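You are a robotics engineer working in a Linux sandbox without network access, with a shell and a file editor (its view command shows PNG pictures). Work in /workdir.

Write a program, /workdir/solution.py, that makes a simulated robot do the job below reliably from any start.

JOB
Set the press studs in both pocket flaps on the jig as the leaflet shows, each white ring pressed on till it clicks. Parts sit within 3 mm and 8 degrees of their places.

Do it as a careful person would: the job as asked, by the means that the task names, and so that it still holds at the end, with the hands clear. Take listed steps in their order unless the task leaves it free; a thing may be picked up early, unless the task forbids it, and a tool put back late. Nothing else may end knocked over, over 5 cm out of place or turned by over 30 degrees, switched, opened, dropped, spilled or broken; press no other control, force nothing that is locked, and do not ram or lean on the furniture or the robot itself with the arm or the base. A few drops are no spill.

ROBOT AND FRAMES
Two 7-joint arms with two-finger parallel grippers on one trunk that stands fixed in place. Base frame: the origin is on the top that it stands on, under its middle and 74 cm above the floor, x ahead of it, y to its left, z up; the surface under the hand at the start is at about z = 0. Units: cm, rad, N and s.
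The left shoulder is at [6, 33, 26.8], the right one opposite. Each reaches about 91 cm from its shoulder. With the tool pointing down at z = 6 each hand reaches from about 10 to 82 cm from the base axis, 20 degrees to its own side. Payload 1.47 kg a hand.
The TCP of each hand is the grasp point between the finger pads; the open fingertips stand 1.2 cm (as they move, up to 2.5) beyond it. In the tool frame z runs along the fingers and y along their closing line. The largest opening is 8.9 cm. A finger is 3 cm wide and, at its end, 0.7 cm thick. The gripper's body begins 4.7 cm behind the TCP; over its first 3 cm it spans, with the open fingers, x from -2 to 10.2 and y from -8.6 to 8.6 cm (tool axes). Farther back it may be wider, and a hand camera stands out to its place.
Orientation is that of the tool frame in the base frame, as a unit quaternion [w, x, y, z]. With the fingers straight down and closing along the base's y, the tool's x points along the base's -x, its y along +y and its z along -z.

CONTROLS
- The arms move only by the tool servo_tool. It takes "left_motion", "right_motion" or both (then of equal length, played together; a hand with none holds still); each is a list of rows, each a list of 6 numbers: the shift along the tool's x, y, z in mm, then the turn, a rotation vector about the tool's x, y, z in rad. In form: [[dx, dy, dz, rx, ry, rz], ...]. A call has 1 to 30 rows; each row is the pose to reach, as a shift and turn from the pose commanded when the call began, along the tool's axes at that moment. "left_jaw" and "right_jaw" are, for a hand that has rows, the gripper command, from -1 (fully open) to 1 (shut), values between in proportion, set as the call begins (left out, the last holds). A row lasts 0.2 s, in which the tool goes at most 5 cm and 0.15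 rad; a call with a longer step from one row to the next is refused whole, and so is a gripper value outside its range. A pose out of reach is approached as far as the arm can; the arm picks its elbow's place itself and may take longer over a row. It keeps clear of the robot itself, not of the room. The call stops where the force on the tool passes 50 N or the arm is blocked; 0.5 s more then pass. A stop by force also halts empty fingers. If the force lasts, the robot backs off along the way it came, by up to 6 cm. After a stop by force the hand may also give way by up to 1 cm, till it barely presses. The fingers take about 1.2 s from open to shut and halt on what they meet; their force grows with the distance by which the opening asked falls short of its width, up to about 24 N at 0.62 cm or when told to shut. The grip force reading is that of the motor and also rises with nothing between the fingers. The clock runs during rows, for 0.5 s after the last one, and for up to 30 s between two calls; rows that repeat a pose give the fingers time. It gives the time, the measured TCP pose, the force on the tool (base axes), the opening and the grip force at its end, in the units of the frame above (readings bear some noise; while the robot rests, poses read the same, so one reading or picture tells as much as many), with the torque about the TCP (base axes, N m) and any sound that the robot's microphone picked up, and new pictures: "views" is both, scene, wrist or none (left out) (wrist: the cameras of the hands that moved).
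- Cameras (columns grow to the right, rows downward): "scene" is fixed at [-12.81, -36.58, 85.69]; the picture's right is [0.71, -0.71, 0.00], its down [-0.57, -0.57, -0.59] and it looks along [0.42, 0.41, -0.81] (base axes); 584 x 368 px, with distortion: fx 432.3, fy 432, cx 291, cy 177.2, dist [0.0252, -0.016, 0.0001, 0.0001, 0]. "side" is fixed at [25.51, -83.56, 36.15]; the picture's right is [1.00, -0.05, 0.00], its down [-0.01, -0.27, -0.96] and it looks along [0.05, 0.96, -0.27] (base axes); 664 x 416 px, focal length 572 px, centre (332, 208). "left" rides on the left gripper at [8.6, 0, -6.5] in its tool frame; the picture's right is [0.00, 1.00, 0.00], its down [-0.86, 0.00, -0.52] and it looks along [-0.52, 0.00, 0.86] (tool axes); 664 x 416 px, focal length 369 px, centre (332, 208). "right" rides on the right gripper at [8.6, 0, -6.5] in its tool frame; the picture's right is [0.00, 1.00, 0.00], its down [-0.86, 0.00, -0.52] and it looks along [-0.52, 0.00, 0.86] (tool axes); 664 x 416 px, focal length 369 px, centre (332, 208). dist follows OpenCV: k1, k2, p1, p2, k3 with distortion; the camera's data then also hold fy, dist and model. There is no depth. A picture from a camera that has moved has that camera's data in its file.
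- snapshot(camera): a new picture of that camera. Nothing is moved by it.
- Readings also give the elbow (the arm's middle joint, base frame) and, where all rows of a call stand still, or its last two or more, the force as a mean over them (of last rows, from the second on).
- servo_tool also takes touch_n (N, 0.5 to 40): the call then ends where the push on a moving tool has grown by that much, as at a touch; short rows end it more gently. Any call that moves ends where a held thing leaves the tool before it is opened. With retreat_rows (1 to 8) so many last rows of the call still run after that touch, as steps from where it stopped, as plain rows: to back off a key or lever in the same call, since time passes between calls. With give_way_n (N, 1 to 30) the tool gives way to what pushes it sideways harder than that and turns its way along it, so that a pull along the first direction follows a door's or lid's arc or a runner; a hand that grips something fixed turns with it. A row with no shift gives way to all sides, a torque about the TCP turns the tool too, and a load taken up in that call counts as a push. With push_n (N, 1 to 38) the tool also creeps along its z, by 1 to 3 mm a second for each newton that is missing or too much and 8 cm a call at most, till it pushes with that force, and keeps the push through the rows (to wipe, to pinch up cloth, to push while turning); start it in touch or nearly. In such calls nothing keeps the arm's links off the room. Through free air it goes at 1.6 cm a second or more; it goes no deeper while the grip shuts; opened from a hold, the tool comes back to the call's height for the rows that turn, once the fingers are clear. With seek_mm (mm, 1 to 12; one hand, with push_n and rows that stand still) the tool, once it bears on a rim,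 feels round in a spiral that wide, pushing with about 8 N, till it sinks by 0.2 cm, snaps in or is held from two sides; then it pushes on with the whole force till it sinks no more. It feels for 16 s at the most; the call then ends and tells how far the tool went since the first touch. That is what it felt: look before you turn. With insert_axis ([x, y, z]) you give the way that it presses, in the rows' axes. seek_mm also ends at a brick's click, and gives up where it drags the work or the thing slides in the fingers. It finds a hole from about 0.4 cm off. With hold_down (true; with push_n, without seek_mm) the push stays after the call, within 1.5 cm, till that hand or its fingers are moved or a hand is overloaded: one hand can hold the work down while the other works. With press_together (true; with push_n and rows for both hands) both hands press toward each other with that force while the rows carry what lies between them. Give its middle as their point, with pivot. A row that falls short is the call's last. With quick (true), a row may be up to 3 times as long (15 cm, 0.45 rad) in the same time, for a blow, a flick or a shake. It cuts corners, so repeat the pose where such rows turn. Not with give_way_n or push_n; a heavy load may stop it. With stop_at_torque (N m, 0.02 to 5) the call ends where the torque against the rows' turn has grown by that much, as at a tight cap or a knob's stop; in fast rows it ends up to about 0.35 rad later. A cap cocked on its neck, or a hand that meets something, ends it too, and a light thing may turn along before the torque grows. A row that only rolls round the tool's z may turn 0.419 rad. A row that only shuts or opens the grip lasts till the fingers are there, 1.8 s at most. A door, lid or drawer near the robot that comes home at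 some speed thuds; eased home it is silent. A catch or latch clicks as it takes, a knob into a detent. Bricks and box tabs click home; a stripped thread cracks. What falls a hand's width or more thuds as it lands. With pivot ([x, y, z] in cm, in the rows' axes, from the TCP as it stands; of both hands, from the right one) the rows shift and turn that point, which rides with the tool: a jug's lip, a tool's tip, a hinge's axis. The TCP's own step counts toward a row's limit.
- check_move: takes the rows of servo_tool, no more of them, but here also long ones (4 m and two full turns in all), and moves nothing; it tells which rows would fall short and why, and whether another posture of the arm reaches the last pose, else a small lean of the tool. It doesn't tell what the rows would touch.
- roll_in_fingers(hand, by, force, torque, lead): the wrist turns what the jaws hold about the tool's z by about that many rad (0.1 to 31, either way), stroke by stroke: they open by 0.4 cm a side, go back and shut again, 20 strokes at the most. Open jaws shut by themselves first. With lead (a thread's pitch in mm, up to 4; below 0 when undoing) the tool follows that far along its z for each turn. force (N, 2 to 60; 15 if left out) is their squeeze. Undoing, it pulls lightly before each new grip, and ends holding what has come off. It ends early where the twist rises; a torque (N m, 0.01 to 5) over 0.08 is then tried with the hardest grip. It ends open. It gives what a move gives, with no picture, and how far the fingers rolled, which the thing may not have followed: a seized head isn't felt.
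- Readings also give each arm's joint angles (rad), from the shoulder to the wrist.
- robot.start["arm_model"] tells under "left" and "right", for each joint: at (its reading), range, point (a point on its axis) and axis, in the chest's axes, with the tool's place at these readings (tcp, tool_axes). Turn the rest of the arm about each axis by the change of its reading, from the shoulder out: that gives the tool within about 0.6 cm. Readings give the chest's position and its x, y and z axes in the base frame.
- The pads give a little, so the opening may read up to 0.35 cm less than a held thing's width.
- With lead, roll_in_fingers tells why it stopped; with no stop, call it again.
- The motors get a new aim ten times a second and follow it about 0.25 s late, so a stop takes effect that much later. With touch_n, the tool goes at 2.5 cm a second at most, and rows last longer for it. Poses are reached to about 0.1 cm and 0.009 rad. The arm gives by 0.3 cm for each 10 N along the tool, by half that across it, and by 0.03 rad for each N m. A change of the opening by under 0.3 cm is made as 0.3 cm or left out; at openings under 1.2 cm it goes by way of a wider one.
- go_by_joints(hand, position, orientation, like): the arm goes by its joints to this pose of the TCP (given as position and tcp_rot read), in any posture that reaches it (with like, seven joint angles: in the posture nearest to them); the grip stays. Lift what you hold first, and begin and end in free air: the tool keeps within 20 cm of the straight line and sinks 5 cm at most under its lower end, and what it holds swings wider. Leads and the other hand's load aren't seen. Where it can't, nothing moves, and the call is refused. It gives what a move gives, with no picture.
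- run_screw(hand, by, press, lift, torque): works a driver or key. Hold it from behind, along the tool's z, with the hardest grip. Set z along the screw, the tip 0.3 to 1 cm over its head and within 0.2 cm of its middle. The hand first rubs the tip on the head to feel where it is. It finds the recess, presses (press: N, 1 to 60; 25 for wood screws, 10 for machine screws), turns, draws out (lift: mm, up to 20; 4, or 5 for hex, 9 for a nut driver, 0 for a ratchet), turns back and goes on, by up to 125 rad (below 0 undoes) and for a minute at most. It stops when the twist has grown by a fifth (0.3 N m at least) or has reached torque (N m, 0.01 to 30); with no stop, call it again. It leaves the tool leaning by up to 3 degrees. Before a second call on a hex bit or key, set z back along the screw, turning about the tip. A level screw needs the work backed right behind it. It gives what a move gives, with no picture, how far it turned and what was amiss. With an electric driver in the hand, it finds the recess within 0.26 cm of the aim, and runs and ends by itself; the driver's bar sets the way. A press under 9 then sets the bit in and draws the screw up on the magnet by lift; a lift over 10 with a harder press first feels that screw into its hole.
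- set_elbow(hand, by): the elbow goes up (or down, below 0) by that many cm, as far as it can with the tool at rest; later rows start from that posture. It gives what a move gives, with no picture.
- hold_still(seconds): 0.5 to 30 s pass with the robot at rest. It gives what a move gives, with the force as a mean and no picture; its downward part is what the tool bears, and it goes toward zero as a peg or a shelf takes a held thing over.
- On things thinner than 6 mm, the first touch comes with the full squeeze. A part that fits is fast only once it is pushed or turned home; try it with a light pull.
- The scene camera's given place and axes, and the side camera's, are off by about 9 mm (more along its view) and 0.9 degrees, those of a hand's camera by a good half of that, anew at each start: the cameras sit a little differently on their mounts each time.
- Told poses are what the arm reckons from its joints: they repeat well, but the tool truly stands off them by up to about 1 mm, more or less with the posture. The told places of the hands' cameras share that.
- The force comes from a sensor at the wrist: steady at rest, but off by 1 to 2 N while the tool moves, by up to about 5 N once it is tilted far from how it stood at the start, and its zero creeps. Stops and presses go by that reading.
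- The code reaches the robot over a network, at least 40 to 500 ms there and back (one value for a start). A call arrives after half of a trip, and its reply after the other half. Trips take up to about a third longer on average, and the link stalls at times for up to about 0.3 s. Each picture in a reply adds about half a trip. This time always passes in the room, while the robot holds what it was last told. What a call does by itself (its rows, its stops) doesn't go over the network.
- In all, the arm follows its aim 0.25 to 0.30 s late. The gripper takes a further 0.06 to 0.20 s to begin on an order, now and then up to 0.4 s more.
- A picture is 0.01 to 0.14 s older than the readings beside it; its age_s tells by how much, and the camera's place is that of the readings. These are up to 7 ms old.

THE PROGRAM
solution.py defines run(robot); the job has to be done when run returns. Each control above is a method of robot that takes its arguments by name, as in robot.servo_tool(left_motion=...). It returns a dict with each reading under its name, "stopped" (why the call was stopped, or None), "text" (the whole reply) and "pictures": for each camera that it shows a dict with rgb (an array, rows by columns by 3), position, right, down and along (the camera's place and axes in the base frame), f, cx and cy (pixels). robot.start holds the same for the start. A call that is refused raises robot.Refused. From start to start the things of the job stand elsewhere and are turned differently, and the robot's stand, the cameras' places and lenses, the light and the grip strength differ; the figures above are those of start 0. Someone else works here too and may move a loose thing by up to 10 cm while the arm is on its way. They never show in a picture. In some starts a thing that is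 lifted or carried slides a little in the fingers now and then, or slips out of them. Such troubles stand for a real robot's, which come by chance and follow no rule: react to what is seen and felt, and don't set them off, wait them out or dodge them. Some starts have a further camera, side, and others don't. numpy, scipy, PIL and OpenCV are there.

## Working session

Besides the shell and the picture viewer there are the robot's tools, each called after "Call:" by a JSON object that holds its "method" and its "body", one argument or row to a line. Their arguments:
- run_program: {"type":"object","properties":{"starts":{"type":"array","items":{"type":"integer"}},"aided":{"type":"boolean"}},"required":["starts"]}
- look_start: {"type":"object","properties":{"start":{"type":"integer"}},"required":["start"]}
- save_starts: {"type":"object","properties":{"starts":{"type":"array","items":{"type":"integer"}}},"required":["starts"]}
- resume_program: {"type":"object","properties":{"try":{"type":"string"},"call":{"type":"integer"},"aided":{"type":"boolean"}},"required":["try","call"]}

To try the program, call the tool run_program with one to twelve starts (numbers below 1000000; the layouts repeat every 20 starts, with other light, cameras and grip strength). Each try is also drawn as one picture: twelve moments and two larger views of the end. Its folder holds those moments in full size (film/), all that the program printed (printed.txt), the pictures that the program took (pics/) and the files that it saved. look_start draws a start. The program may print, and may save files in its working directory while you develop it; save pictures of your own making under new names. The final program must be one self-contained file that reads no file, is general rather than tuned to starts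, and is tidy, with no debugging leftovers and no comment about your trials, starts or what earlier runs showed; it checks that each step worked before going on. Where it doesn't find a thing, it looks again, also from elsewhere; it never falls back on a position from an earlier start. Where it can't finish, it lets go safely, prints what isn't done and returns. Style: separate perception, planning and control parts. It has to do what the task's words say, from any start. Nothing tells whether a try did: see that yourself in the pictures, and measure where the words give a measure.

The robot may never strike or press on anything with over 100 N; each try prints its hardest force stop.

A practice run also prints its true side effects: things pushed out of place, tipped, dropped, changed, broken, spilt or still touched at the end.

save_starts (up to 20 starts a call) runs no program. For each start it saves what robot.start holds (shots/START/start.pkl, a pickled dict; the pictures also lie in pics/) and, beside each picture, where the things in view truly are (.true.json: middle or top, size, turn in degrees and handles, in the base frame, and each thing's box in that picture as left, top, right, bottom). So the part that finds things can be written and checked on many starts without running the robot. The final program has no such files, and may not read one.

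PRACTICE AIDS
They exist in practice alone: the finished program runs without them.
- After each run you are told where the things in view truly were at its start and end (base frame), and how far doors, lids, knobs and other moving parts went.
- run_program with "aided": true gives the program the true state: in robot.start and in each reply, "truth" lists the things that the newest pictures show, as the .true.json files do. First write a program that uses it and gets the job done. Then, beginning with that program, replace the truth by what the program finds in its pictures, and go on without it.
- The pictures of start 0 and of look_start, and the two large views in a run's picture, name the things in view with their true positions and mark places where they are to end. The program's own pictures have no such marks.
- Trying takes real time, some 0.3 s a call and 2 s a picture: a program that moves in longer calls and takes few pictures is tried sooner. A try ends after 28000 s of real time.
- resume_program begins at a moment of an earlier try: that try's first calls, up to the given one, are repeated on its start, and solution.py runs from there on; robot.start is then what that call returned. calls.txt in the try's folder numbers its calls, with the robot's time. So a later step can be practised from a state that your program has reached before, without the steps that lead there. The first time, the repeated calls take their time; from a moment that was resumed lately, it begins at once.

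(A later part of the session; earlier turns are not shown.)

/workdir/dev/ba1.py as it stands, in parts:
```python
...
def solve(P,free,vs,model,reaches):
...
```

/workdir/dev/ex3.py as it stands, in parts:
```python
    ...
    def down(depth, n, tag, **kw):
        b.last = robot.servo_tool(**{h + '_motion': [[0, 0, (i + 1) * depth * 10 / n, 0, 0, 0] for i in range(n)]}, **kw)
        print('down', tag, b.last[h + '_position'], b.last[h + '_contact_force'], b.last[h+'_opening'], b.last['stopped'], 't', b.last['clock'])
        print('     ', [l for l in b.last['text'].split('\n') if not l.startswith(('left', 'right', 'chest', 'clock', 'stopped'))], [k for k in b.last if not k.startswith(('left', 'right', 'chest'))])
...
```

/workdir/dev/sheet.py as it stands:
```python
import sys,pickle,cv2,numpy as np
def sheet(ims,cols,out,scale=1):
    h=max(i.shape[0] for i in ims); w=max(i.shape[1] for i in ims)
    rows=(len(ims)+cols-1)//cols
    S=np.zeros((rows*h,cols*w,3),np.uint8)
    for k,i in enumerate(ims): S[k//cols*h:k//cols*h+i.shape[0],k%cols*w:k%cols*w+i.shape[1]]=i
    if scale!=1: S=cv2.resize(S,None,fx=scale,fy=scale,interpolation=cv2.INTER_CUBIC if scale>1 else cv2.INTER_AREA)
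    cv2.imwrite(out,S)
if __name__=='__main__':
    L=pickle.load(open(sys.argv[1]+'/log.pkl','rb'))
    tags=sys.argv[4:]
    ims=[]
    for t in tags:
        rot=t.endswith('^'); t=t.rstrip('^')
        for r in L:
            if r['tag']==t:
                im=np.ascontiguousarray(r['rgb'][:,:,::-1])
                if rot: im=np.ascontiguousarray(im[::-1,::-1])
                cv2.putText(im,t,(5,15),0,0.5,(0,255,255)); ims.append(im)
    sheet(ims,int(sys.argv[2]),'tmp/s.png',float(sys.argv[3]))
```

View /workdir/tmp/s.png

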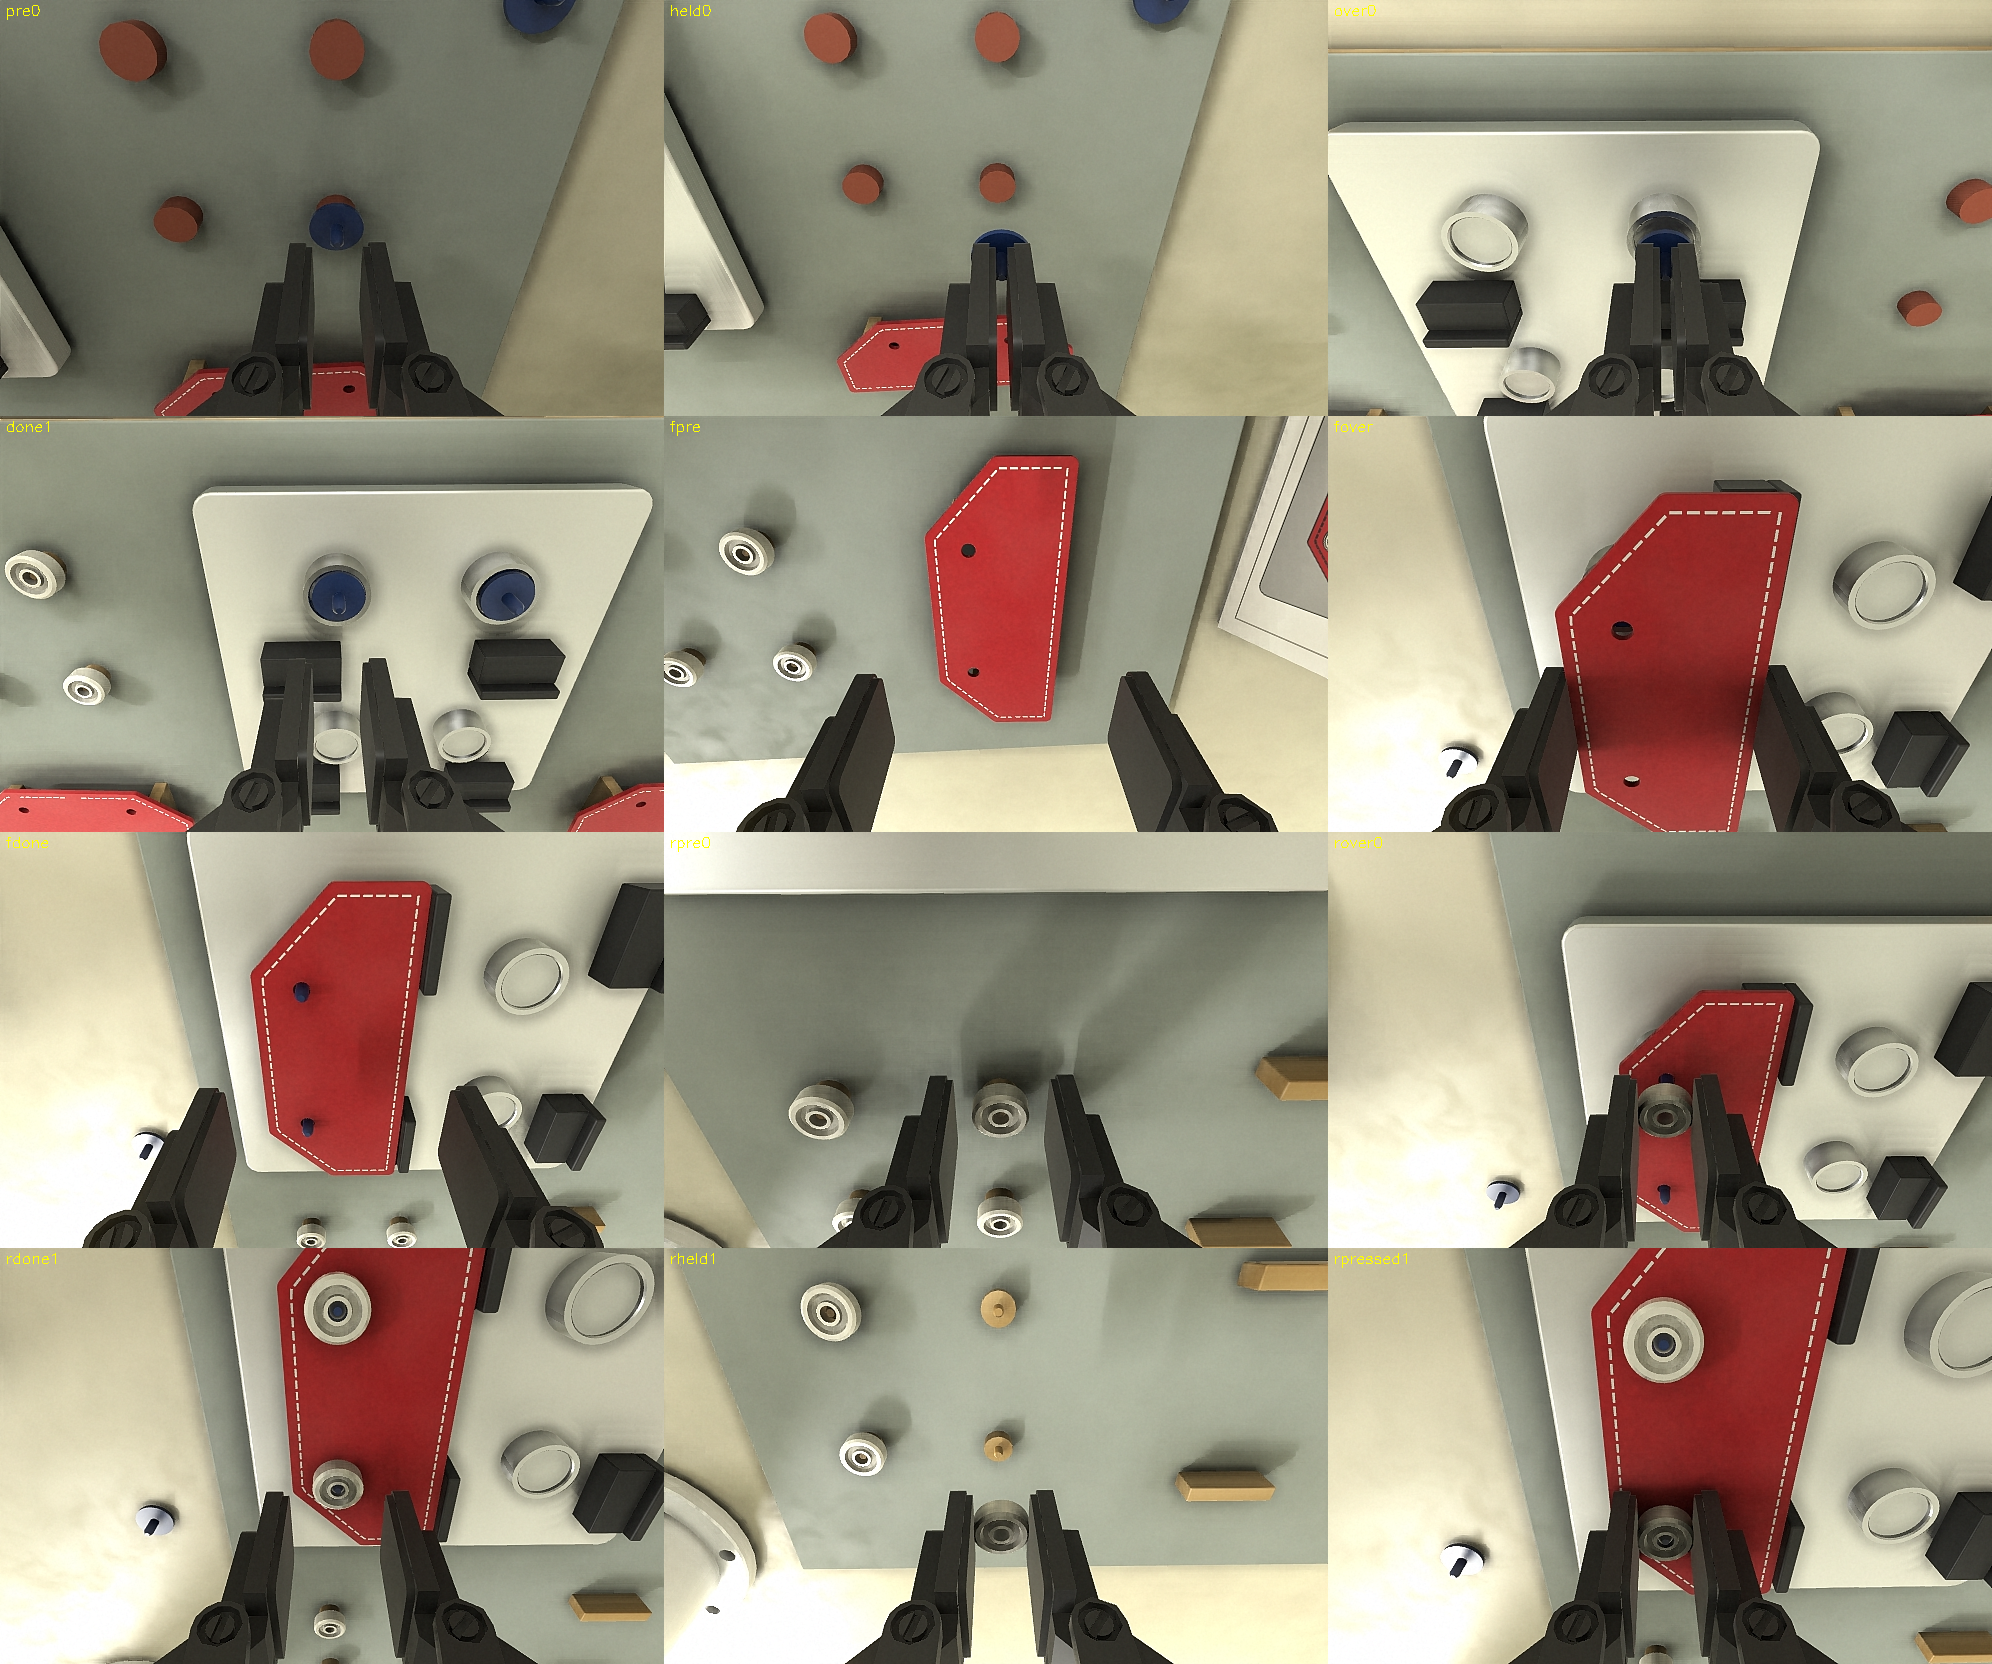

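```bash
mkdir -p /workdir/src && cd /workdir && cat > src/a_head.py <<'E'
"""Sets the press studs in both pocket flaps: caps into the dies, flaps over the prongs, rings pressed on.

Lengths are in cm, angles in rad, forces in N. A pose is a 4 x 4 matrix in the base frame.
"""
import cv2
import numpy as np
from scipy.ndimage import gaussian_filter1d, map_coordinates
from scipy.optimize import least_squares
from scipy.spatial.transform import Rotation


# ======================================================================================================
# Geometry
# ======================================================================================================

def wrap(angle):
    return (angle + np.pi) % (2 * np.pi) - np.pi


def make_pose(position=(0, 0, 0), turn=(0, 0, 0)):
    pose = np.eye(4)
    pose[:3, :3] = Rotation.from_rotvec(turn).as_matrix()
    pose[:3, 3] = position
    return pose


def level_pose(position, yaw=0.0):
    return make_pose(position, (0, 0, yaw))


def pose_step(origin, pose):
    """Shift and rotation vector that lead from origin to pose, in origin's axes."""
    step = np.linalg.solve(origin, pose)
    return np.r_[step[:3, 3], Rotation.from_matrix(step[:3, :3]).as_rotvec()]


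def stepped(pose, step):
    return pose @ make_pose(step[:3], step[3:])


def apply(pose, points):
    return np.asarray(points, float) @ pose[:3, :3].T + pose[:3, 3]


def yaw_of(pose):
    """Turn about the vertical, read from the y axis so that a lean about that axis does not change it."""
    return np.arctan2(-pose[0, 1], pose[1, 1])


def tilt_of(pose):
    return np.arccos(np.clip(pose[2, 2], -1, 1))


def distance(a, b):
    """Distance seen from above."""
    return np.hypot(a[0] - b[0], a[1] - b[1])


def tool_pose(position, yaw, lean=0.0):
    """Fingers down. At yaw 0 they close along y, the camera toward the robot; lean raises the camera's side."""
    return level_pose(position, yaw) @ make_pose(turn=(0, np.pi + lean, 0))


def lean_of(tool):
    return np.arctan2(tool[2, 0], -tool[2, 2])


def box(xs, ys, zs):
    return np.array([(x, y, z) for x in xs for y in ys for z in zs], float)


def circle(radius, z, centre=(0, 0), corners=36):
    angles = np.arange(corners) * 2 * np.pi / corners
    return np.c_[centre[0] + radius * np.cos(angles), centre[1] + radius * np.sin(angles), np.full(corners, z)]


def lathe(*profile):
    return np.vstack([circle(radius, z) for radius, z in profile])

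E
cat > src/e_control.py <<'E'

# ======================================================================================================
# Control
# ======================================================================================================

class Blocked(Exception):
    """A move through free air did not arrive."""


class Arm:
    """One arm with its gripper and camera."""

    ROW_TURN = 0.13
    LEG_ROWS = 17

    def __init__(self, robot, side):
        self.robot, self.side = robot, side
        self.reply = robot.start
        self.aim = self.pose
        self.mount = np.zeros(6)
        self.calibrated = False

    def read(self, name):
        return self.reply[f'{self.side}_{name}']

    @property
    def pose(self):
        w, x, y, z = self.read('tcp_rot')
        return make_pose(self.read('position'), Rotation.from_quat([x, y, z, w]).as_rotvec())

    @property
    def opening(self):
        return self.read('opening')

    def _rows(self, poses):
        return [(pose_step(self.aim, pose) * [10, 10, 10, 1, 1, 1]).tolist() for pose in poses]

    def _servo(self, poses, opening=None, **options):
        """Plays poses as rows. Rows count from the commanded pose, which is tracked against the readings."""
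        options[f'{self.side}_motion'] = self._rows(poses)
        if opening is not None:
            options[f'{self.side}_jaw'] = float(np.clip(1 - 2 * opening / FULL_OPENING, -1, 1))
        self.reply = self.robot.servo_tool(**options)
        miss = pose_step(poses[-1], self.pose)
        shift, turn = np.linalg.norm(miss[:3]), np.linalg.norm(miss[3:])
        lost = self.reply['stopped'] or shift > 0.2 or turn > 0.02
        self.aim = self.pose if lost else stepped(poses[-1], 0.4 * miss)
        return not self.reply['stopped'] and shift < 0.8 and turn < 0.06

    def _path(self, goal):
        return arc_path(self.side, self.aim, goal, self.read('joint angles')[6])

    def move(self, goal, opening=None, row_step=4.0):
        """Moves through free air, starting and ending gently."""
        path, length, turn = self._path(goal)
        rows = max(length / row_step, turn / self.ROW_TURN, 0.5)
        legs = int(np.ceil(rows / self.LEG_ROWS))
        for leg in range(legs):
            t = np.linspace(0, 1, int(np.ceil(1.5 * rows / legs)) + 2)[1:]
            poses = [path((leg + s) / legs) for s in t * t * (3 - 2 * t)]
            if not self._servo(poses + poses[-1:], opening):
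                raise Blocked(self.reply['stopped'] or 'a pose was out of reach')

    def move_by_joints(self, goal):
        """Moves in the upright posture, with the elbow in the plane of shoulder and hand."""
        x, y, z, w = Rotation.from_matrix(goal[:3, :3]).as_quat().tolist()
        try:
            self.reply = self.robot.go_by_joints(hand=self.side, position=goal[:3, 3].tolist(),
                                                 orientation=[w, x, y, z], like=upright_joints(self.side, goal))
        except self.robot.Refused:
            self.move(goal)
        else:
            self.aim = self.pose

    def reaches(self, *goals):
        """Whether the arm can go to the first goal and from there straight to the others."""
        path, _, _ = self._path(goals[0])
        rows = self._rows([path(s) for s in np.linspace(0.1, 1, 10)] + list(goals[1:]))
        try:
            return 'every row is in reach' in self.robot.check_move(**{f'{self.side}_motion': rows})['text']
        except self.robot.Refused:
            return False

    def feel(self, goal, force, row_step=0.1):
        """Goes straight toward goal and stops at a touch; tells whether there was one."""
        step = pose_step(self.aim, goal)
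        count = int(np.clip(np.ceil(np.linalg.norm(step[:3]) / row_step), 1, 29))
        poses = [stepped(self.aim, step * (k + 1) / count) for k in range(count)]
        self._servo(poses + poses[-1:], touch_n=force)
        return bool(self.reply['stopped'])

    def press(self, force):
        """Pushes along the fingers with that force; tells whether something clicked."""
        self._servo([self.aim] * 3, push_n=force)
        return 'snap' in str(self.reply.get('heard'))

    def set_fingers(self, opening):
        self._servo([self.aim], opening)

    def rise(self, height):
        """Goes straight up to that height, if below it."""
        if self.aim[2, 3] < height - 0.1:
            goal = self.aim.copy()
            goal[2, 3] = height
            self.move(goal, row_step=2.0)

    def look(self):
        picture = self.robot.snapshot(camera=self.side)['pictures'][self.side]
        return View(picture, self.mount, self.pose, self.opening)

E
cat > dev/collect.py <<'E'

import pickle
FULL_OPENING = 8.89
SIGN = {'left': 1, 'right': -1}
def shoulder(side): return np.array([6.0, 33.0 * SIGN[side]])
def bearing(side, position):
    d = np.asarray(position)[:2] - shoulder(side); return np.arctan2(d[1], d[0])
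def wrist_roll(side, position, yaw): return wrap(SIGN[side] * (yaw - bearing(side, position)) - np.pi)
def yaw_for_roll(side, position, roll): return bearing(side, position) + SIGN[side] * (roll + np.pi)
def easy_yaw(side, position, yaw):
    roll = wrist_roll(side, position, yaw)
    if roll > 2.0: roll -= 2 * np.pi
    return yaw_for_roll(side, position, np.clip(roll, -2.6, 2.6))
def upright_joints(side, tool):
    return [float(-SIGN[side] * bearing(side, tool[:3, 3])), 0, 0, 2.2, 0, 0.9, float(wrist_roll(side, tool[:3, 3], yaw_of(tool)))]
def arc_path(side, start, goal, last_joint):
    def polar(tool):
        p = tool[:3, 3]
        return np.array([distance(p, shoulder(side)), bearing(side, p), p[2], wrist_roll(side, p, yaw_of(tool)), lean_of(tool)])
    a, b = polar(start), polar(goal)
    a[3] = last_joint + wrap(a[3] - last_joint)
    def path(s):
        r, angle, z, roll, lean = a + s * (b - a)
        p = np.r_[shoulder(side) + r * np.array([np.cos(angle), np.sin(angle)]), z]
        return tool_pose(p, yaw_for_roll(side, p, roll), lean)
    d = b - a
    return path, np.linalg.norm([d[0], max(a[0], b[0]) * d[1], d[2]]), np.hypot(d[1] + SIGN[side] * d[3], d[4])
LOG = []
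class View:
    def __init__(s, picture, mount, tool, opening):
        s.rec = dict(picture=dict(picture), tool=tool, opening=opening); LOG.append(s.rec)
def run(robot):
    L, R = Arm(robot, 'left'), Arm(robot, 'right')
    things = {}
    def note(T):
        for t in T or []: things[(t['name'], tuple(t['centre']))] = t
    note(robot.start.get('truth'))
    def at(arm, tool, tag, opening=None, extra=None):
        if not arm.reaches(tool): print('UNREACH', tag, tool[:3, 3].round(1), np.degrees(yaw_of(tool)).round()); return
        arm.move(tool, opening)
        r = robot.snapshot(camera=arm.side)
        v = View(r['pictures'][arm.side], None, arm.pose, arm.opening); v.rec.update(tag=tag, side=arm.side, truth=r.get('truth'), target=extra); note(r.get('truth'))
        print(tag, pose_step(tool, arm.pose).round(3), 'elbow', arm.read('elbow'), 'j7', arm.read('joint angles')[6], round(wrist_roll(arm.side, tool[:3, 3], yaw_of(tool)), 2), 't', arm.reply['clock'])
    def named(n): return [t for t in things.values() if t['name'] == n]
    def park(arm):
        arm.move_by_joints(tool_pose((38, 27 * SIGN[arm.side], 50), 1.0 * SIGN[arm.side])); print('park', arm.side, arm.read('position'), arm.read('elbow'), arm.reply['stopped'])
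    def over(arm, p, ahead, z, yaw, lean=0):
        yaw = easy_yaw(arm.side, p, yaw)
        for _ in range(3):
            q = np.r_[np.array(p[:2]) + ahead * np.array([np.cos(yaw), np.sin(yaw)]), z]; yaw = easy_yaw(arm.side, q, yaw)
        return tool_pose(q, yaw, lean)
    def calib(arm, J):
        s = SIGN[arm.side]
        for k, (yaw, ahead, z) in enumerate(((0, 0, 17), (0, 5, 10), (1.3, 3, 11), (2.6, 0, 15), (2.6, 5, 10))):
            at(arm, over(arm, J, ahead, z, s * yaw), arm.side[0] + 'cal%d' % k)
    try:
        park(L)
        at(R, over(R, (32, -5), 4, 26, 0, 0.54), 'sv0', 1.6)
        J = np.array(named('stud jig')[0]['centre'])
        for k, d in enumerate(((5, -18), (-8, 0), (5, 16))):
            at(R, over(R, J[:2] + d, 4, 26, 0, 0.54), 'sv%d' % (k + 1))
        calib(R, J)
        R.move(over(R, J, 0, 12, 0))
        for k, t in enumerate(named('stud cap')):
            p = t['centre']
            yaw = 0 if distance(p, (0, 0)) > 22 else -1.57 if p[1] > 0 else -2.8
            yaw = easy_yaw('right', p, yaw)
            if distance(p, shoulder('right')) < 20: continue
            at(R, over(R, p, 6.5, 9, yaw), 'cap%da' % k, extra=t)
            at(R, over(R, p, 0.8, 9, yaw), 'cap%db' % k, extra=t)
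            R.move(over(R, J, 0, 12, yaw))
        for k, t in enumerate(named('sewn pocket flap')):
            at(R, over(R, t['centre'], 5, 11, -1.57), 'flap%da' % k, 7.2, extra=t)
            at(R, over(R, t['centre'], 0, 9, -1.57), 'flap%db' % k, extra=t)
        rings = sorted(named('stud ring'), key=lambda t: distance(t['centre'], shoulder('right')))
        t = rings[-1]
        at(R, over(R, t['centre'], 6.5, 9, -1.57), 'ring0a', 3.0, extra=t)
        at(R, over(R, t['centre'], 0, 9, -1.57), 'ring0b', extra=t)
        t = rings[0]
        if distance(t['centre'], shoulder('right')) < 20:
            R.move(over(R, J, 0, 22, -1)); park(R)
            L.move_by_joints(over(L, J, 0, 22, 0)); print('unpark', L.read('position'), L.read('elbow'), L.reply['stopped'])
            L.set_fingers(3.0)
            calib(L, J)
            for yaw in (1.57, 2.3, 3.0, 0.8, 0, -0.6):
                print('reach', yaw, L.reaches(over(L, t['centre'], 6.5, 9, yaw)), L.reaches(over(L, t['centre'], 0, 9, yaw), over(L, t['centre'], 0, 4.2, yaw)))
            at(L, over(L, t['centre'], 6.5, 9, 2.3), 'ring1a', 3.0, extra=t)
            at(L, over(L, t['centre'], 0, 9, 2.3), 'ring1b', extra=t)
            L.move(over(L, J, 0, 22, 1)); park(L)
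    finally:
        pickle.dump(dict(views=LOG, things=list(things.values())), open('log.pkl', 'wb'))
E
cat src/a_head.py src/e_control.py dev/collect.py > solution.py; python3 -c "import solution"
```

```text
(no output)
```

Call:
{"method": "run_program", "body": {
  "starts": [8,15],
  "aided": true
}}

```text
start 8: the program ran to its end; ended at 125 s after 113 calls; force stops 0; side effects: none; picture: runs/006_start8/film.png
truly, at the start (base frame, cm): sewn pocket flap middle [37.2, 9.5, 2.4], turned -87.0 degrees; sewn pocket flap middle [37.2, -28.5, 2.4], turned -93.0 degrees; stud cap middle [24.2, 10.3, 1.6], turned -81.0 degrees; stud cap middle [13.3, 14.8, 0.5], turned 174.0 degrees; stud cap middle [40.0, -0.7, 1.6], turned 66.0 degrees; stud cap middle [28.2, -20.8, 1.6], turned -39.0 degrees; stud ring middle [20.7, -25.0, 1.9], turned -90.0 degrees; stud ring middle [20.7, -31.0, 1.9], turned -90.0 degrees; stud ring middle [26.7, -25.0, 1.9], turned -90.0 degrees; stud ring middle [26.7, -31.0, 1.9], turned -90.0 degrees; press stud leaflet middle [59.0, -9.8, 13.3], turned -91.0 degrees; press stud board middle [31.2, -9.5, 1.2], turned -90.0 degrees; stud jig middle [26.2, -9.5, 2.5], turned -90.0 degrees
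truly, at the end (base frame, cm): sewn pocket flap middle [37.2, 9.5, 2.4], turned -87.0 degrees; sewn pocket flap middle [37.2, -28.5, 2.4], turned -93.0 degrees; stud cap middle [23.6, 2.7, 1.6], turned -80.0 degrees; stud cap middle [40.0, -0.7, 1.6], turned 66.0 degrees; stud cap middle [28.2, -20.8, 1.6], turned -39.0 degrees; stud ring middle [20.7, -25.0, 1.9], turned -90.0 degrees; stud ring middle [20.7, -31.0, 1.9], turned -90.0 degrees; stud ring middle [26.7, -25.0, 1.9], turned -90.0 degrees; stud ring middle [26.7, -31.0, 1.9], turned -90.0 degrees
3 -0.01  -0.001  0.004 -0.001] elbow [3.0, -41.01, 55.3] j7 0.424 0.32 t 28.4
rcal4 [-0.013  0.03  -0.03   0.004 -0.001 -0.001] elbow [1.92, -42.58, 54.68] j7 0.468 0.38 t 30.4
cap0a [0.07  0.03  0.02  0.002 0.002 0.002] elbow [6.4, -17.89, 52.4] j7 -2.36 -2.09 t 41.6
cap0b [-0.02   0.02   0.02   0.     0.002  0.002] elbow [5.4, -20.3, 53.71] j7 -2.204 -1.98 t 43.5
cap1a [-0.06  -0.015  0.02  -0.004 -0.004 -0.005] elbow [6.42, -25.9, 55.7] j7 -0.208 -0.18 t 51.4
cap1b [-0.02  -0.021  0.03  -0.004 -0.004 -0.002] elbow [4.61, -21.11, 54.0] j7 -0.279 -0.15 t 53.3
cap2a [-0.03  -0.02  -0.    -0.006  0.002 -0.002] elbow [12.8, -17.81, 51.5] j7 -2.765 -2.47 t 61.9
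cap2b [-0.    -0.07   0.05  -0.006  0.002 -0.002] elbow [10.2, -20.7, 53.6] j7 -2.642 -2.39 t 63.8
cap3a [ 0.041  0.005  0.02   0.002 -0.004  0.001] elbow [7.01, -45.41, 53.8] j7 -2.131 -2.6 t 68.7
cap3b [-0.022 -0.015 -0.01  -0.    -0.    -0.001] elbow [4.09, -49.1, 51.81] j7 -2.11 -2.6 t 70.7
flap0a [ 0.    -0.014  0.02   0.    -0.003 -0.002] elbow [9.31, -20.81, 53.8] j7 -0.887 -0.69 t 77.6
flap0b [ 0.03   0.    -0.02  -0.003 -0.     0.004] elbow [9.8, -16.7, 51.4] j7 -0.876 -0.63 t 79.5
flap1a [-0.02   0.026 -0.01  -0.001  0.001  0.004] elbow [1.32, -45.38, 53.5] j7 -1.136 -1.59 t 85.0
flap1b [-0.01  -0.03  -0.01  -0.     0.003 -0.002] elbow [4.62, -42.91, 54.8] j7 -1.052 -1.43 t 86.9
ring0a [ 0.01   0.035  0.01  -0.001  0.001 -0.002] elbow [-9.59, -48.19, 47.11] j7 -1.019 -1.5 t 89.2
ring0b [-0.02  -0.04   0.01  -0.     0.    -0.002] elbow [-3.8, -48.79, 50.1] j7 -0.801 -1.2 t 91.2
park right [38.0, -26.95, 50.01] [1.29, -34.52, 56.2] None
unpark [26.17, -9.51, 21.94] [8.4, 28.0, 55.99] None
lcal0 [ 0.04   0.    -0.01  -0.004  0.002  0.   ] elbow [9.4, 26.51, 55.7] j7 -2.005 -2.01 t 101.4
lcal1 [-0.06   0.02   0.01  -0.004  0.002  0.   ] elbow [12.99, 22.69, 53.81] j7 -2.079 -2.11 t 103.5
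lcal2 [-0.051  0.038  0.02   0.002  0.001  0.003] elbow [9.89, 25.91, 55.4] j7 -0.757 -0.76 t 108.0
lcal3 [ 0.019  0.012 -0.02   0.001  0.002 -0.003] elbow [9.51, 25.82, 55.51] j7 0.592 0.59 t 112.5
lcal4 [-0.001 -0.049 -0.06   0.001  0.002 -0.003] elbow [8.81, 26.41, 55.7] j7 0.658 0.65 t 114.4
reach 1.57 True False
reach 2.3 False True
reach 3.0 False True
reach 0.8 True True
reach 0 True False
reach -0.6 False False
UNREACH ring1a [ 16.4 -26.2   9. ] 132.0
ring1b [-0.023  0.1   -0.    -0.002 -0.004  0.001] elbow [12.42, 9.29, 43.71] j7 0.534 0.5 t 119.0
park left [37.97, 27.08, 50.02] [1.31, 34.6, 56.21] None

start 15: the program ran to its end; ended at 95 s after 70 calls; force stops 0; side effects: none; picture: runs/006_start15/film.png
truly, at the start (base frame, cm): sewn pocket flap middle [42.2, 24.5, 2.4], turned -87.0 degrees; sewn pocket flap middle [42.2, -13.5, 2.4], turned -93.0 degrees; stud cap middle [30.4, 33.8, 1.6], turned 77.0 degrees; stud cap middle [25.8, 31.0, 1.6], turned -117.0 degrees; stud cap middle [49.4, 13.2, 1.6], turned -99.0 degrees; stud cap middle [49.6, 20.4, 1.6], turned -149.0 degrees; stud ring middle [25.7, -10.0, 1.9], turned -90.0 degrees; stud ring middle [25.7, -16.0, 1.9], turned -90.0 degrees; stud ring middle [31.7, -10.0, 1.9], turned -90.0 degrees; stud ring middle [31.7, -16.0, 1.9], turned -90.0 degrees; press stud leaflet middle [64.2, 4.1, 13.3], turned -91.0 degrees; press stud board middle [36.2, 5.5, 1.2], turned -90.0 degrees; stud jig middle [31.2, 5.5, 2.5], turned -90.0 degrees
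truly, at the end (base frame, cm): sewn pocket flap middle [42.2, 24.5, 2.4], turned -87.0 degrees; sewn pocket flap middle [42.2, -13.5, 2.4], turned -93.0 degrees; stud cap middle [30.4, 33.8, 1.6], turned 77.0 degrees; stud cap middle [25.8, 31.0, 1.6], turned -117.0 degrees; stud cap middle [49.4, 13.2, 1.6], turned -99.0 degrees; stud cap middle [49.6, 20.4, 1.6], turned -149.0 degrees; stud ring middle [25.7, -10.0, 1.9], turned -90.0 degrees; stud ring middle [25.7, -16.0, 1.9], turned -90.0 degrees; stud ring middle [31.7, -10.0, 1.9], turned -90.0 degrees; stud ring middle [31.7, -16.0, 1.9], turned -90.0 degrees; stud jig middle [31.2, 5.5, 2.5], turned -90.0 degrees; press stud board middle [36.2, 5.5, 1.2], turned -90.0 degrees; press stud leaflet middle [64.2, 4.1, 13.3], turned -91.0 degrees
park left [38.05, 26.95, 49.95] [1.41, 34.6, 56.2] None
sv0 [ 0.033 -0.01  -0.015  0.001  0.    -0.002] elbow [14.92, -29.39, 55.0] j7 -2.55 -2.39 t 4.5
sv1 [ 0.01  -0.043 -0.017 -0.     0.    -0.004] elbow [15.5, -30.7, 54.91] j7 -2.709 -2.6 t 7.1
sv2 [-0.029  0.03   0.029  0.001  0.    -0.002] elbow [14.21, -27.5, 54.9] j7 -2.299 -2.07 t 10.7
UNREACH sv3 [40.2 21.5 26. ] 0.0
rcal0 [-0.02  -0.01  -0.01   0.002  0.002  0.   ] elbow [10.09, -28.11, 55.9] j7 -2.126 -2.15 t 14.2
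rcal1 [-0.02  -0.02   0.06   0.002  0.002  0.   ] elbow [16.69, -26.0, 53.7] j7 -2.084 -2.24 t 16.8
rcal2 [ 0.04   0.008 -0.01  -0.003  0.002 -0.001] elbow [11.4, -27.59, 55.6] j7 -0.857 -0.9 t 21.8
rcal3 [ 0.005 -0.009 -0.01   0.     0.     0.005] elbow [10.69, -27.49, 55.7] j7 0.485 0.45 t 26.9
rcal4 [-0.061  0.013  0.02  -0.     0.     0.003] elbow [9.29, -28.01, 56.0] j7 0.52 0.5 t 29.3
UNREACH cap0a [36.9 33.8  9. ] 0.0
cap0b [ 0.07  -0.03   0.06  -0.    -0.002 -0.002] elbow [18.29, -6.91, 34.29] j7 -1.805 -1.93 t 42.5
cap1a [ 0.01   0.    -0.01  -0.    -0.002 -0.002] elbow [20.1, -9.6, 38.59] j7 -1.789 -1.96 t 50.1
cap1b [-0.01   0.05  -0.02  -0.    -0.002  0.   ] elbow [18.71, -10.1, 41.01] j7 -1.686 -1.88 t 52.5
cap2a [ 0.06  -0.     0.14   0.002  0.002  0.   ] elbow [28.0, -18.2, 40.42] j7 -2.231 -2.39 t 59.9
cap2b [ 0.01  -0.05   0.03   0.002  0.     0.   ] elbow [25.91, -19.79, 44.58] j7 -2.14 -2.33 t 62.3
UNREACH cap3a [56.1 20.4  9. ] -0.0
cap3b [0.03  0.03  0.06  0.002 0.002 0.   ] elbow [26.18, -14.38, 38.2] j7 -2.11 -2.26 t 69.4
flap0a [-0.05  -0.014 -0.     0.001  0.004  0.002] elbow [21.6, -16.3, 45.89] j7 -0.483 -0.6 t 78.1
flap0b [ 0.    -0.02   0.02   0.001  0.001  0.002] elbow [22.32, -12.49, 40.9] j7 -0.452 -0.56 t 80.6
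flap1a [ 0.02   0.086 -0.07  -0.001 -0.004  0.001] elbow [8.7, -31.5, 56.4] j7 -1.199 -1.19 t 86.4
flap1b [ 0.01   0.06  -0.01   0.001  0.004  0.001] elbow [11.71, -30.19, 55.89] j7 -1.073 -1.08 t 88.8
ring0a [ 0.05  -0.015 -0.05   0.001  0.004  0.001] elbow [1.48, -33.29, 56.19] j7 -1.098 -1.0 t 91.6
ring0b [ 0.    -0.02  -0.03   0.001  0.004  0.001] elbow [4.9, -31.5, 56.5] j7 -0.925 -0.84 t 94.0
```

```bash
cd /workdir; head -12 runs/006_start8/printed.txt; cat > dev/sh.py <<'E'
import sys,pickle,cv2,numpy as np
sys.path.insert(0,'/workdir/dev')
from sheet import sheet
def load(run): return pickle.load(open('/workdir/runs/'+run+'/log.pkl','rb'))
if __name__=='__main__':
    L=load(sys.argv[1])['views']; ims=[]
    tags=sys.argv[4:]
    for k,r in enumerate(L):
        t=r.get('tag','')
        if not tags or str(k) in tags or any(t.startswith(x) for x in tags if not x.isdigit()):
            im=np.ascontiguousarray(r['picture']['rgb'][:,:,::-1]); cv2.putText(im,f'{k} {t}',(5,15),0,0.55,(0,255,255),1); ims.append(im)
    sheet(ims,int(sys.argv[2]),'/workdir/tmp/s.png',float(sys.argv[3]))
E
python3 dev/sh.py 006_start8 4 0.75 sv rcal cap ring lcal0
```

```text
park left [37.95, 26.99, 50.05] [1.39, 34.61, 56.22] None
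sv0 [-0.036  0.01   0.002  0.003 -0.002 -0.003] elbow [10.6, -21.79, 54.0] j7 -2.798 -2.39 t 5.1
sv1 [ 0.03  -0.047  0.006 -0.002 -0.     0.   ] elbow [6.29, -46.2, 53.5] j7 -2.402 -2.6 t 8.6
sv2 [ 0.053  0.02   0.009 -0.001  0.    -0.002] elbow [9.09, -42.6, 54.8] j7 -2.26 -2.17 t 11.9
sv3 [-0.055  0.05   0.014  0.001  0.003 -0.002] elbow [13.2, -16.79, 50.79] j7 -2.627 -2.21 t 14.8
rcal0 [-0.01  -0.02   0.01  -0.002 -0.004  0.002] elbow [8.51, -46.32, 53.29] j7 -1.941 -2.28 t 17.7
rcal1 [ 0.01  -0.02  -0.02   0.006  0.002  0.002] elbow [10.08, -38.1, 55.81] j7 -2.129 -2.39 t 19.8
rcal2 [-0.017 -0.049  0.06  -0.     0.     0.003] elbow [5.81, -42.7, 55.01] j7 -0.81 -1.07 t 24.1
rcal3 [-0.033 -0.043 -0.01  -0.001  0.004 -0.001] elbow [3.0, -41.01, 55.3] j7 0.424 0.32 t 28.4
rcal4 [-0.013  0.03  -0.03   0.004 -0.001 -0.001] elbow [1.92, -42.58, 54.68] j7 0.468 0.38 t 30.4
cap0a [0.07  0.03  0.02  0.002 0.002 0.002] elbow [6.4, -17.89, 52.4] j7 -2.36 -2.09 t 41.6
cap0b [-0.02   0.02   0.02   0.     0.002  0.002] elbow [5.4, -20.3, 53.71] j7 -2.204 -1.98 t 43.5
```

View /workdir/tmp/s.png

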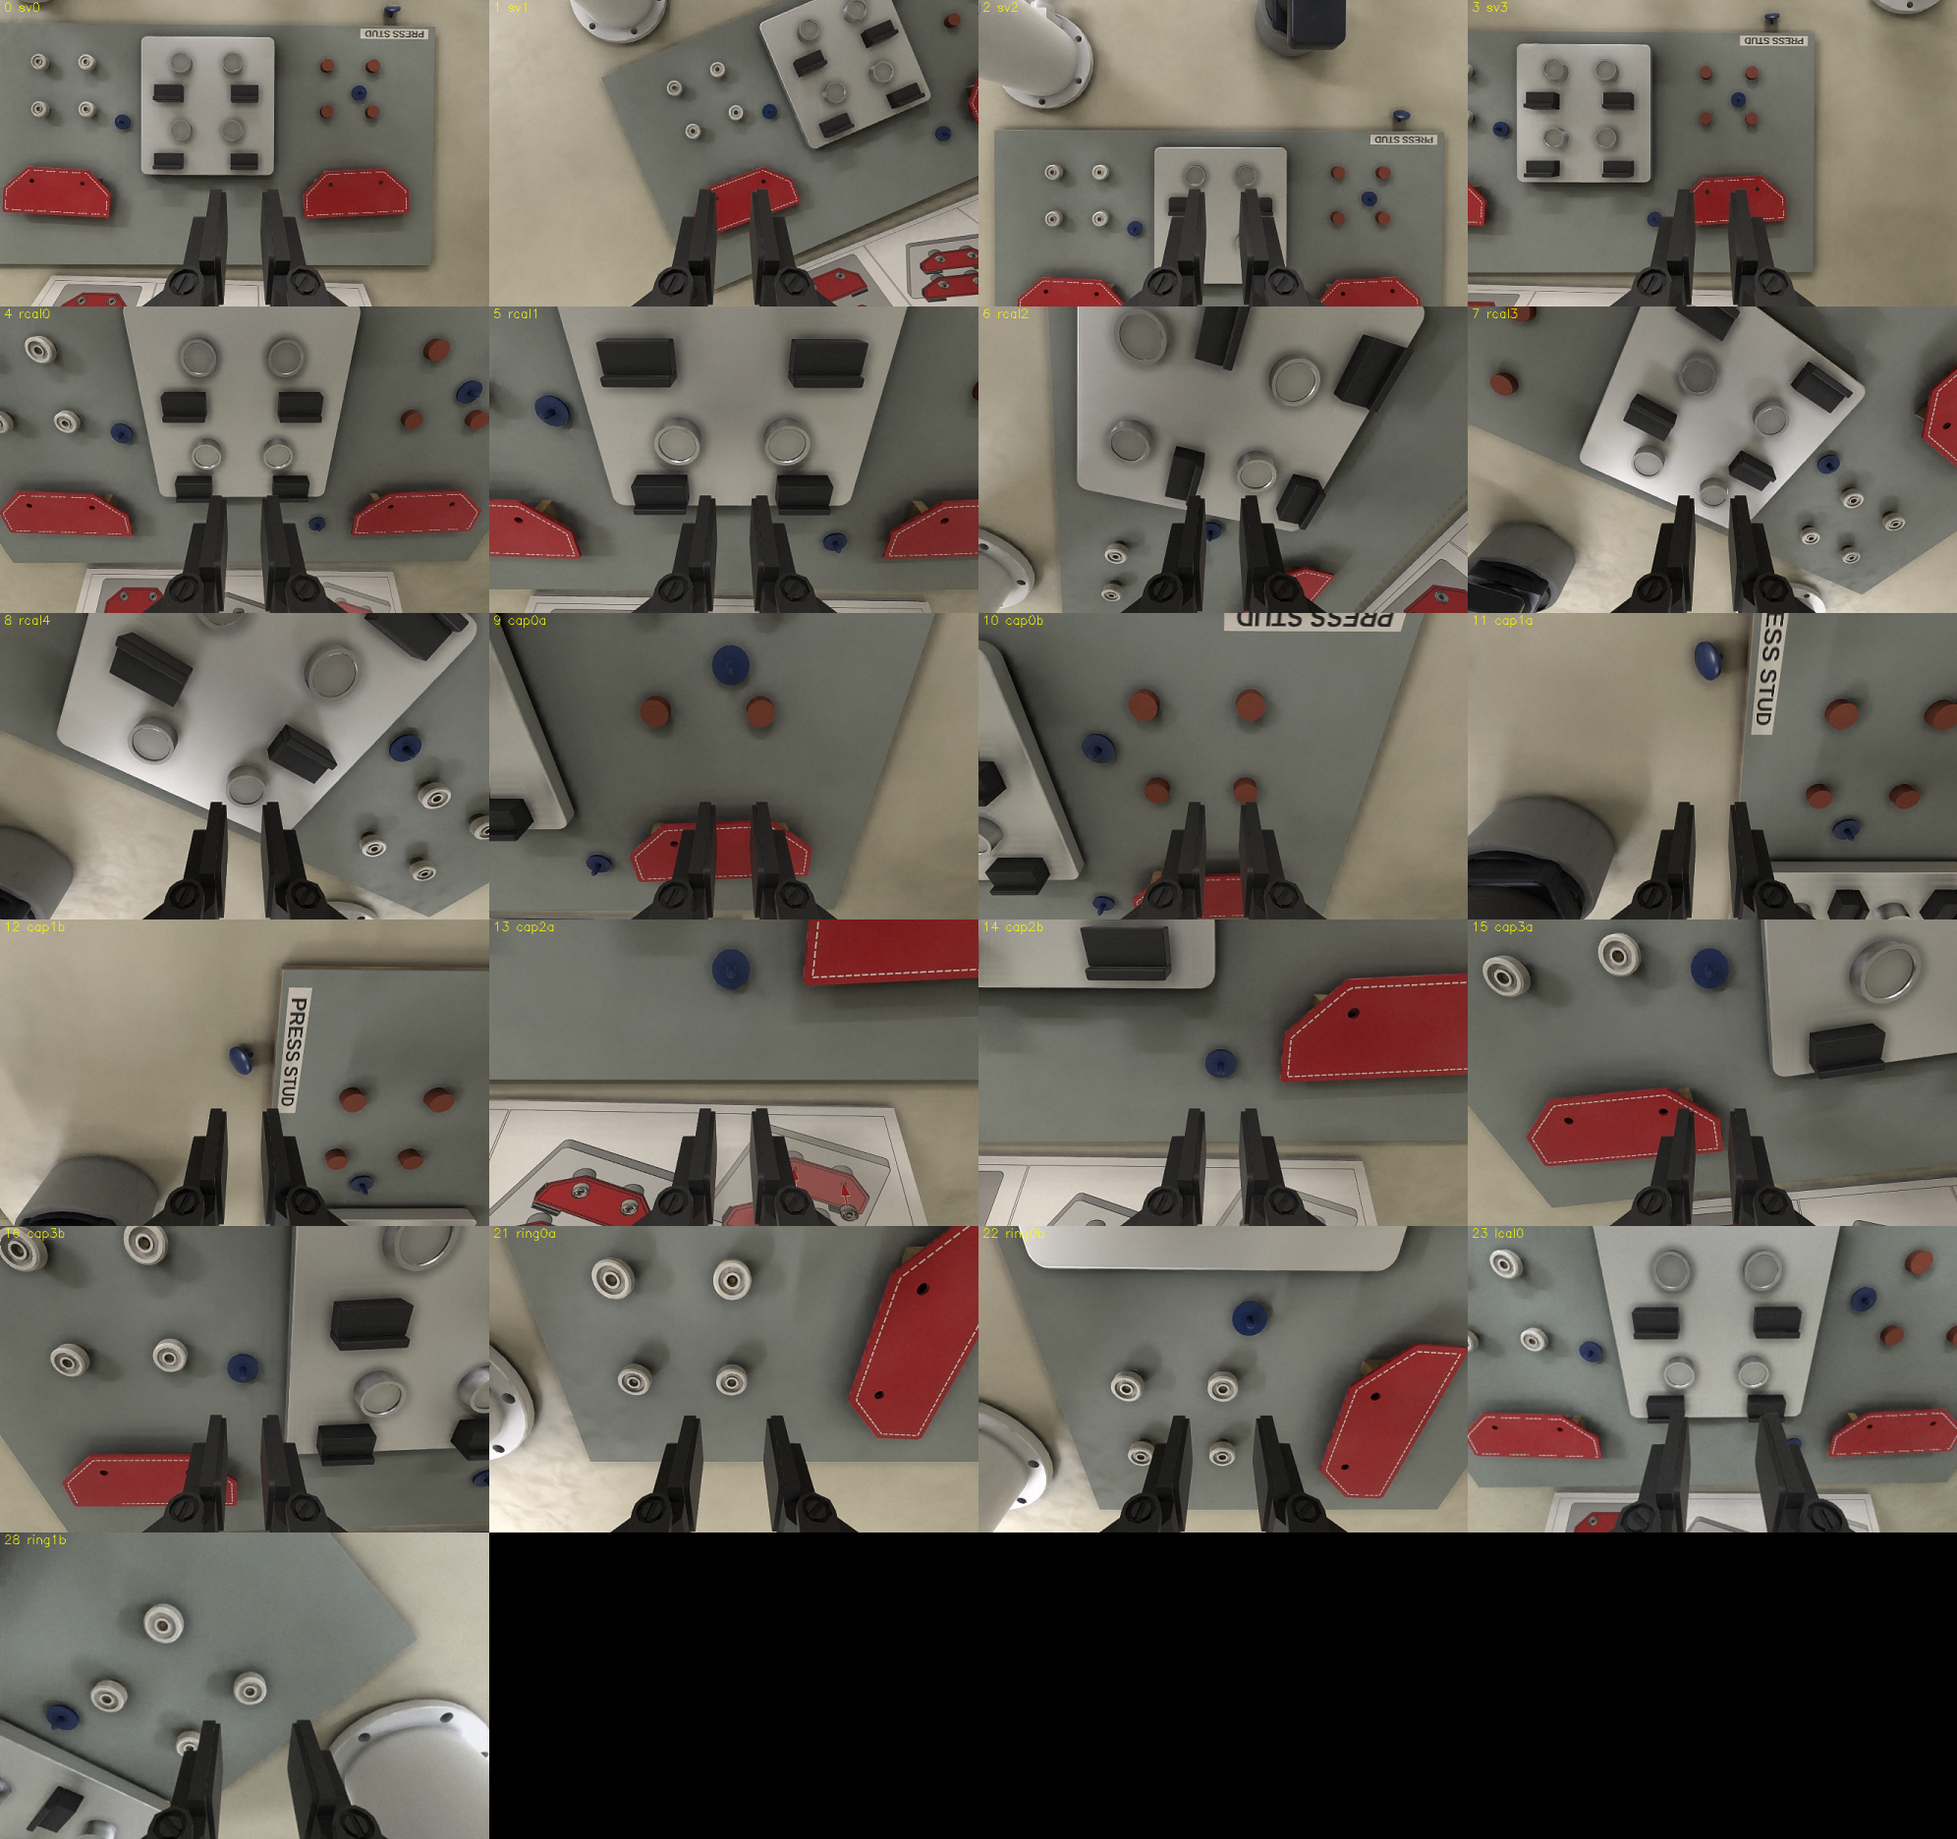

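```bash
cd /workdir; python3 - <<'E'
import sys; sys.path.insert(0,'dev')
from sh import *
L=load('006_start8')['views']
def c(k,u,v,h=45,s=5): return cv2.resize(L[k]['picture']['rgb'][max(v-h,0):v+h,u-h:u+h,::-1],None,fx=s,fy=s,interpolation=cv2.INTER_CUBIC)
sheet([c(11,326,65),c(12,330,192),c(9,328,70),c(14,330,197),c(9,148,342),c(21,330,72),c(21,330,212),c(22,220,310)],4,'tmp/s.png')
E
python3 - <<'E'
s=open('/workdir/dev/collect.py').read()
s=s.replace("""        for k, d in enumerate(((5, -18), (-8, 0), (5, 16))):
            at(R, over(R, J[:2] + d, 4, 26, 0, 0.54), 'sv%d' % (k + 1))
""","""        for k, d in enumerate(((5, -18, 0), (-8, 0, 0), (0, 20, -1.57), (12, 0, -2.6))):
            at(R, over(R, J[:2] + d[:2], 4, 26, d[2], 0.54), 'sv%d' % (k + 1))
""")
s=s.replace("at(R, over(R, p, 6.5, 9, yaw), 'cap%da' % k, extra=t)","at(R, over(R, p, 0, 9, yaw - 0.9 if yaw > -2 else yaw + 0.9), 'cap%da' % k, extra=t)")
s=s.replace("at(R, over(R, t['centre'], 6.5, 9, -1.57), 'ring0a', 3.0, extra=t)","at(R, over(R, t['centre'], 0, 9, -2.4), 'ring0a', 3.0, extra=t)")
s=s.replace("at(R, over(R, t['centre'], 5, 11, -1.57), 'flap%da' % k, 7.2, extra=t)","at(R, over(R, t['centre'], 0, 11, -0.7), 'flap%da' % k, 7.2, extra=t)")
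s=s.replace("if distance(t['centre'], shoulder('right')) < 20:\n            R.move","if False:\n            R.move")
open('/workdir/dev/collect.py','w').write(s)
E
cat src/a_head.py src/e_control.py dev/collect.py > solution.py; python3 -c "import solution"
```

```text
(no output)
```

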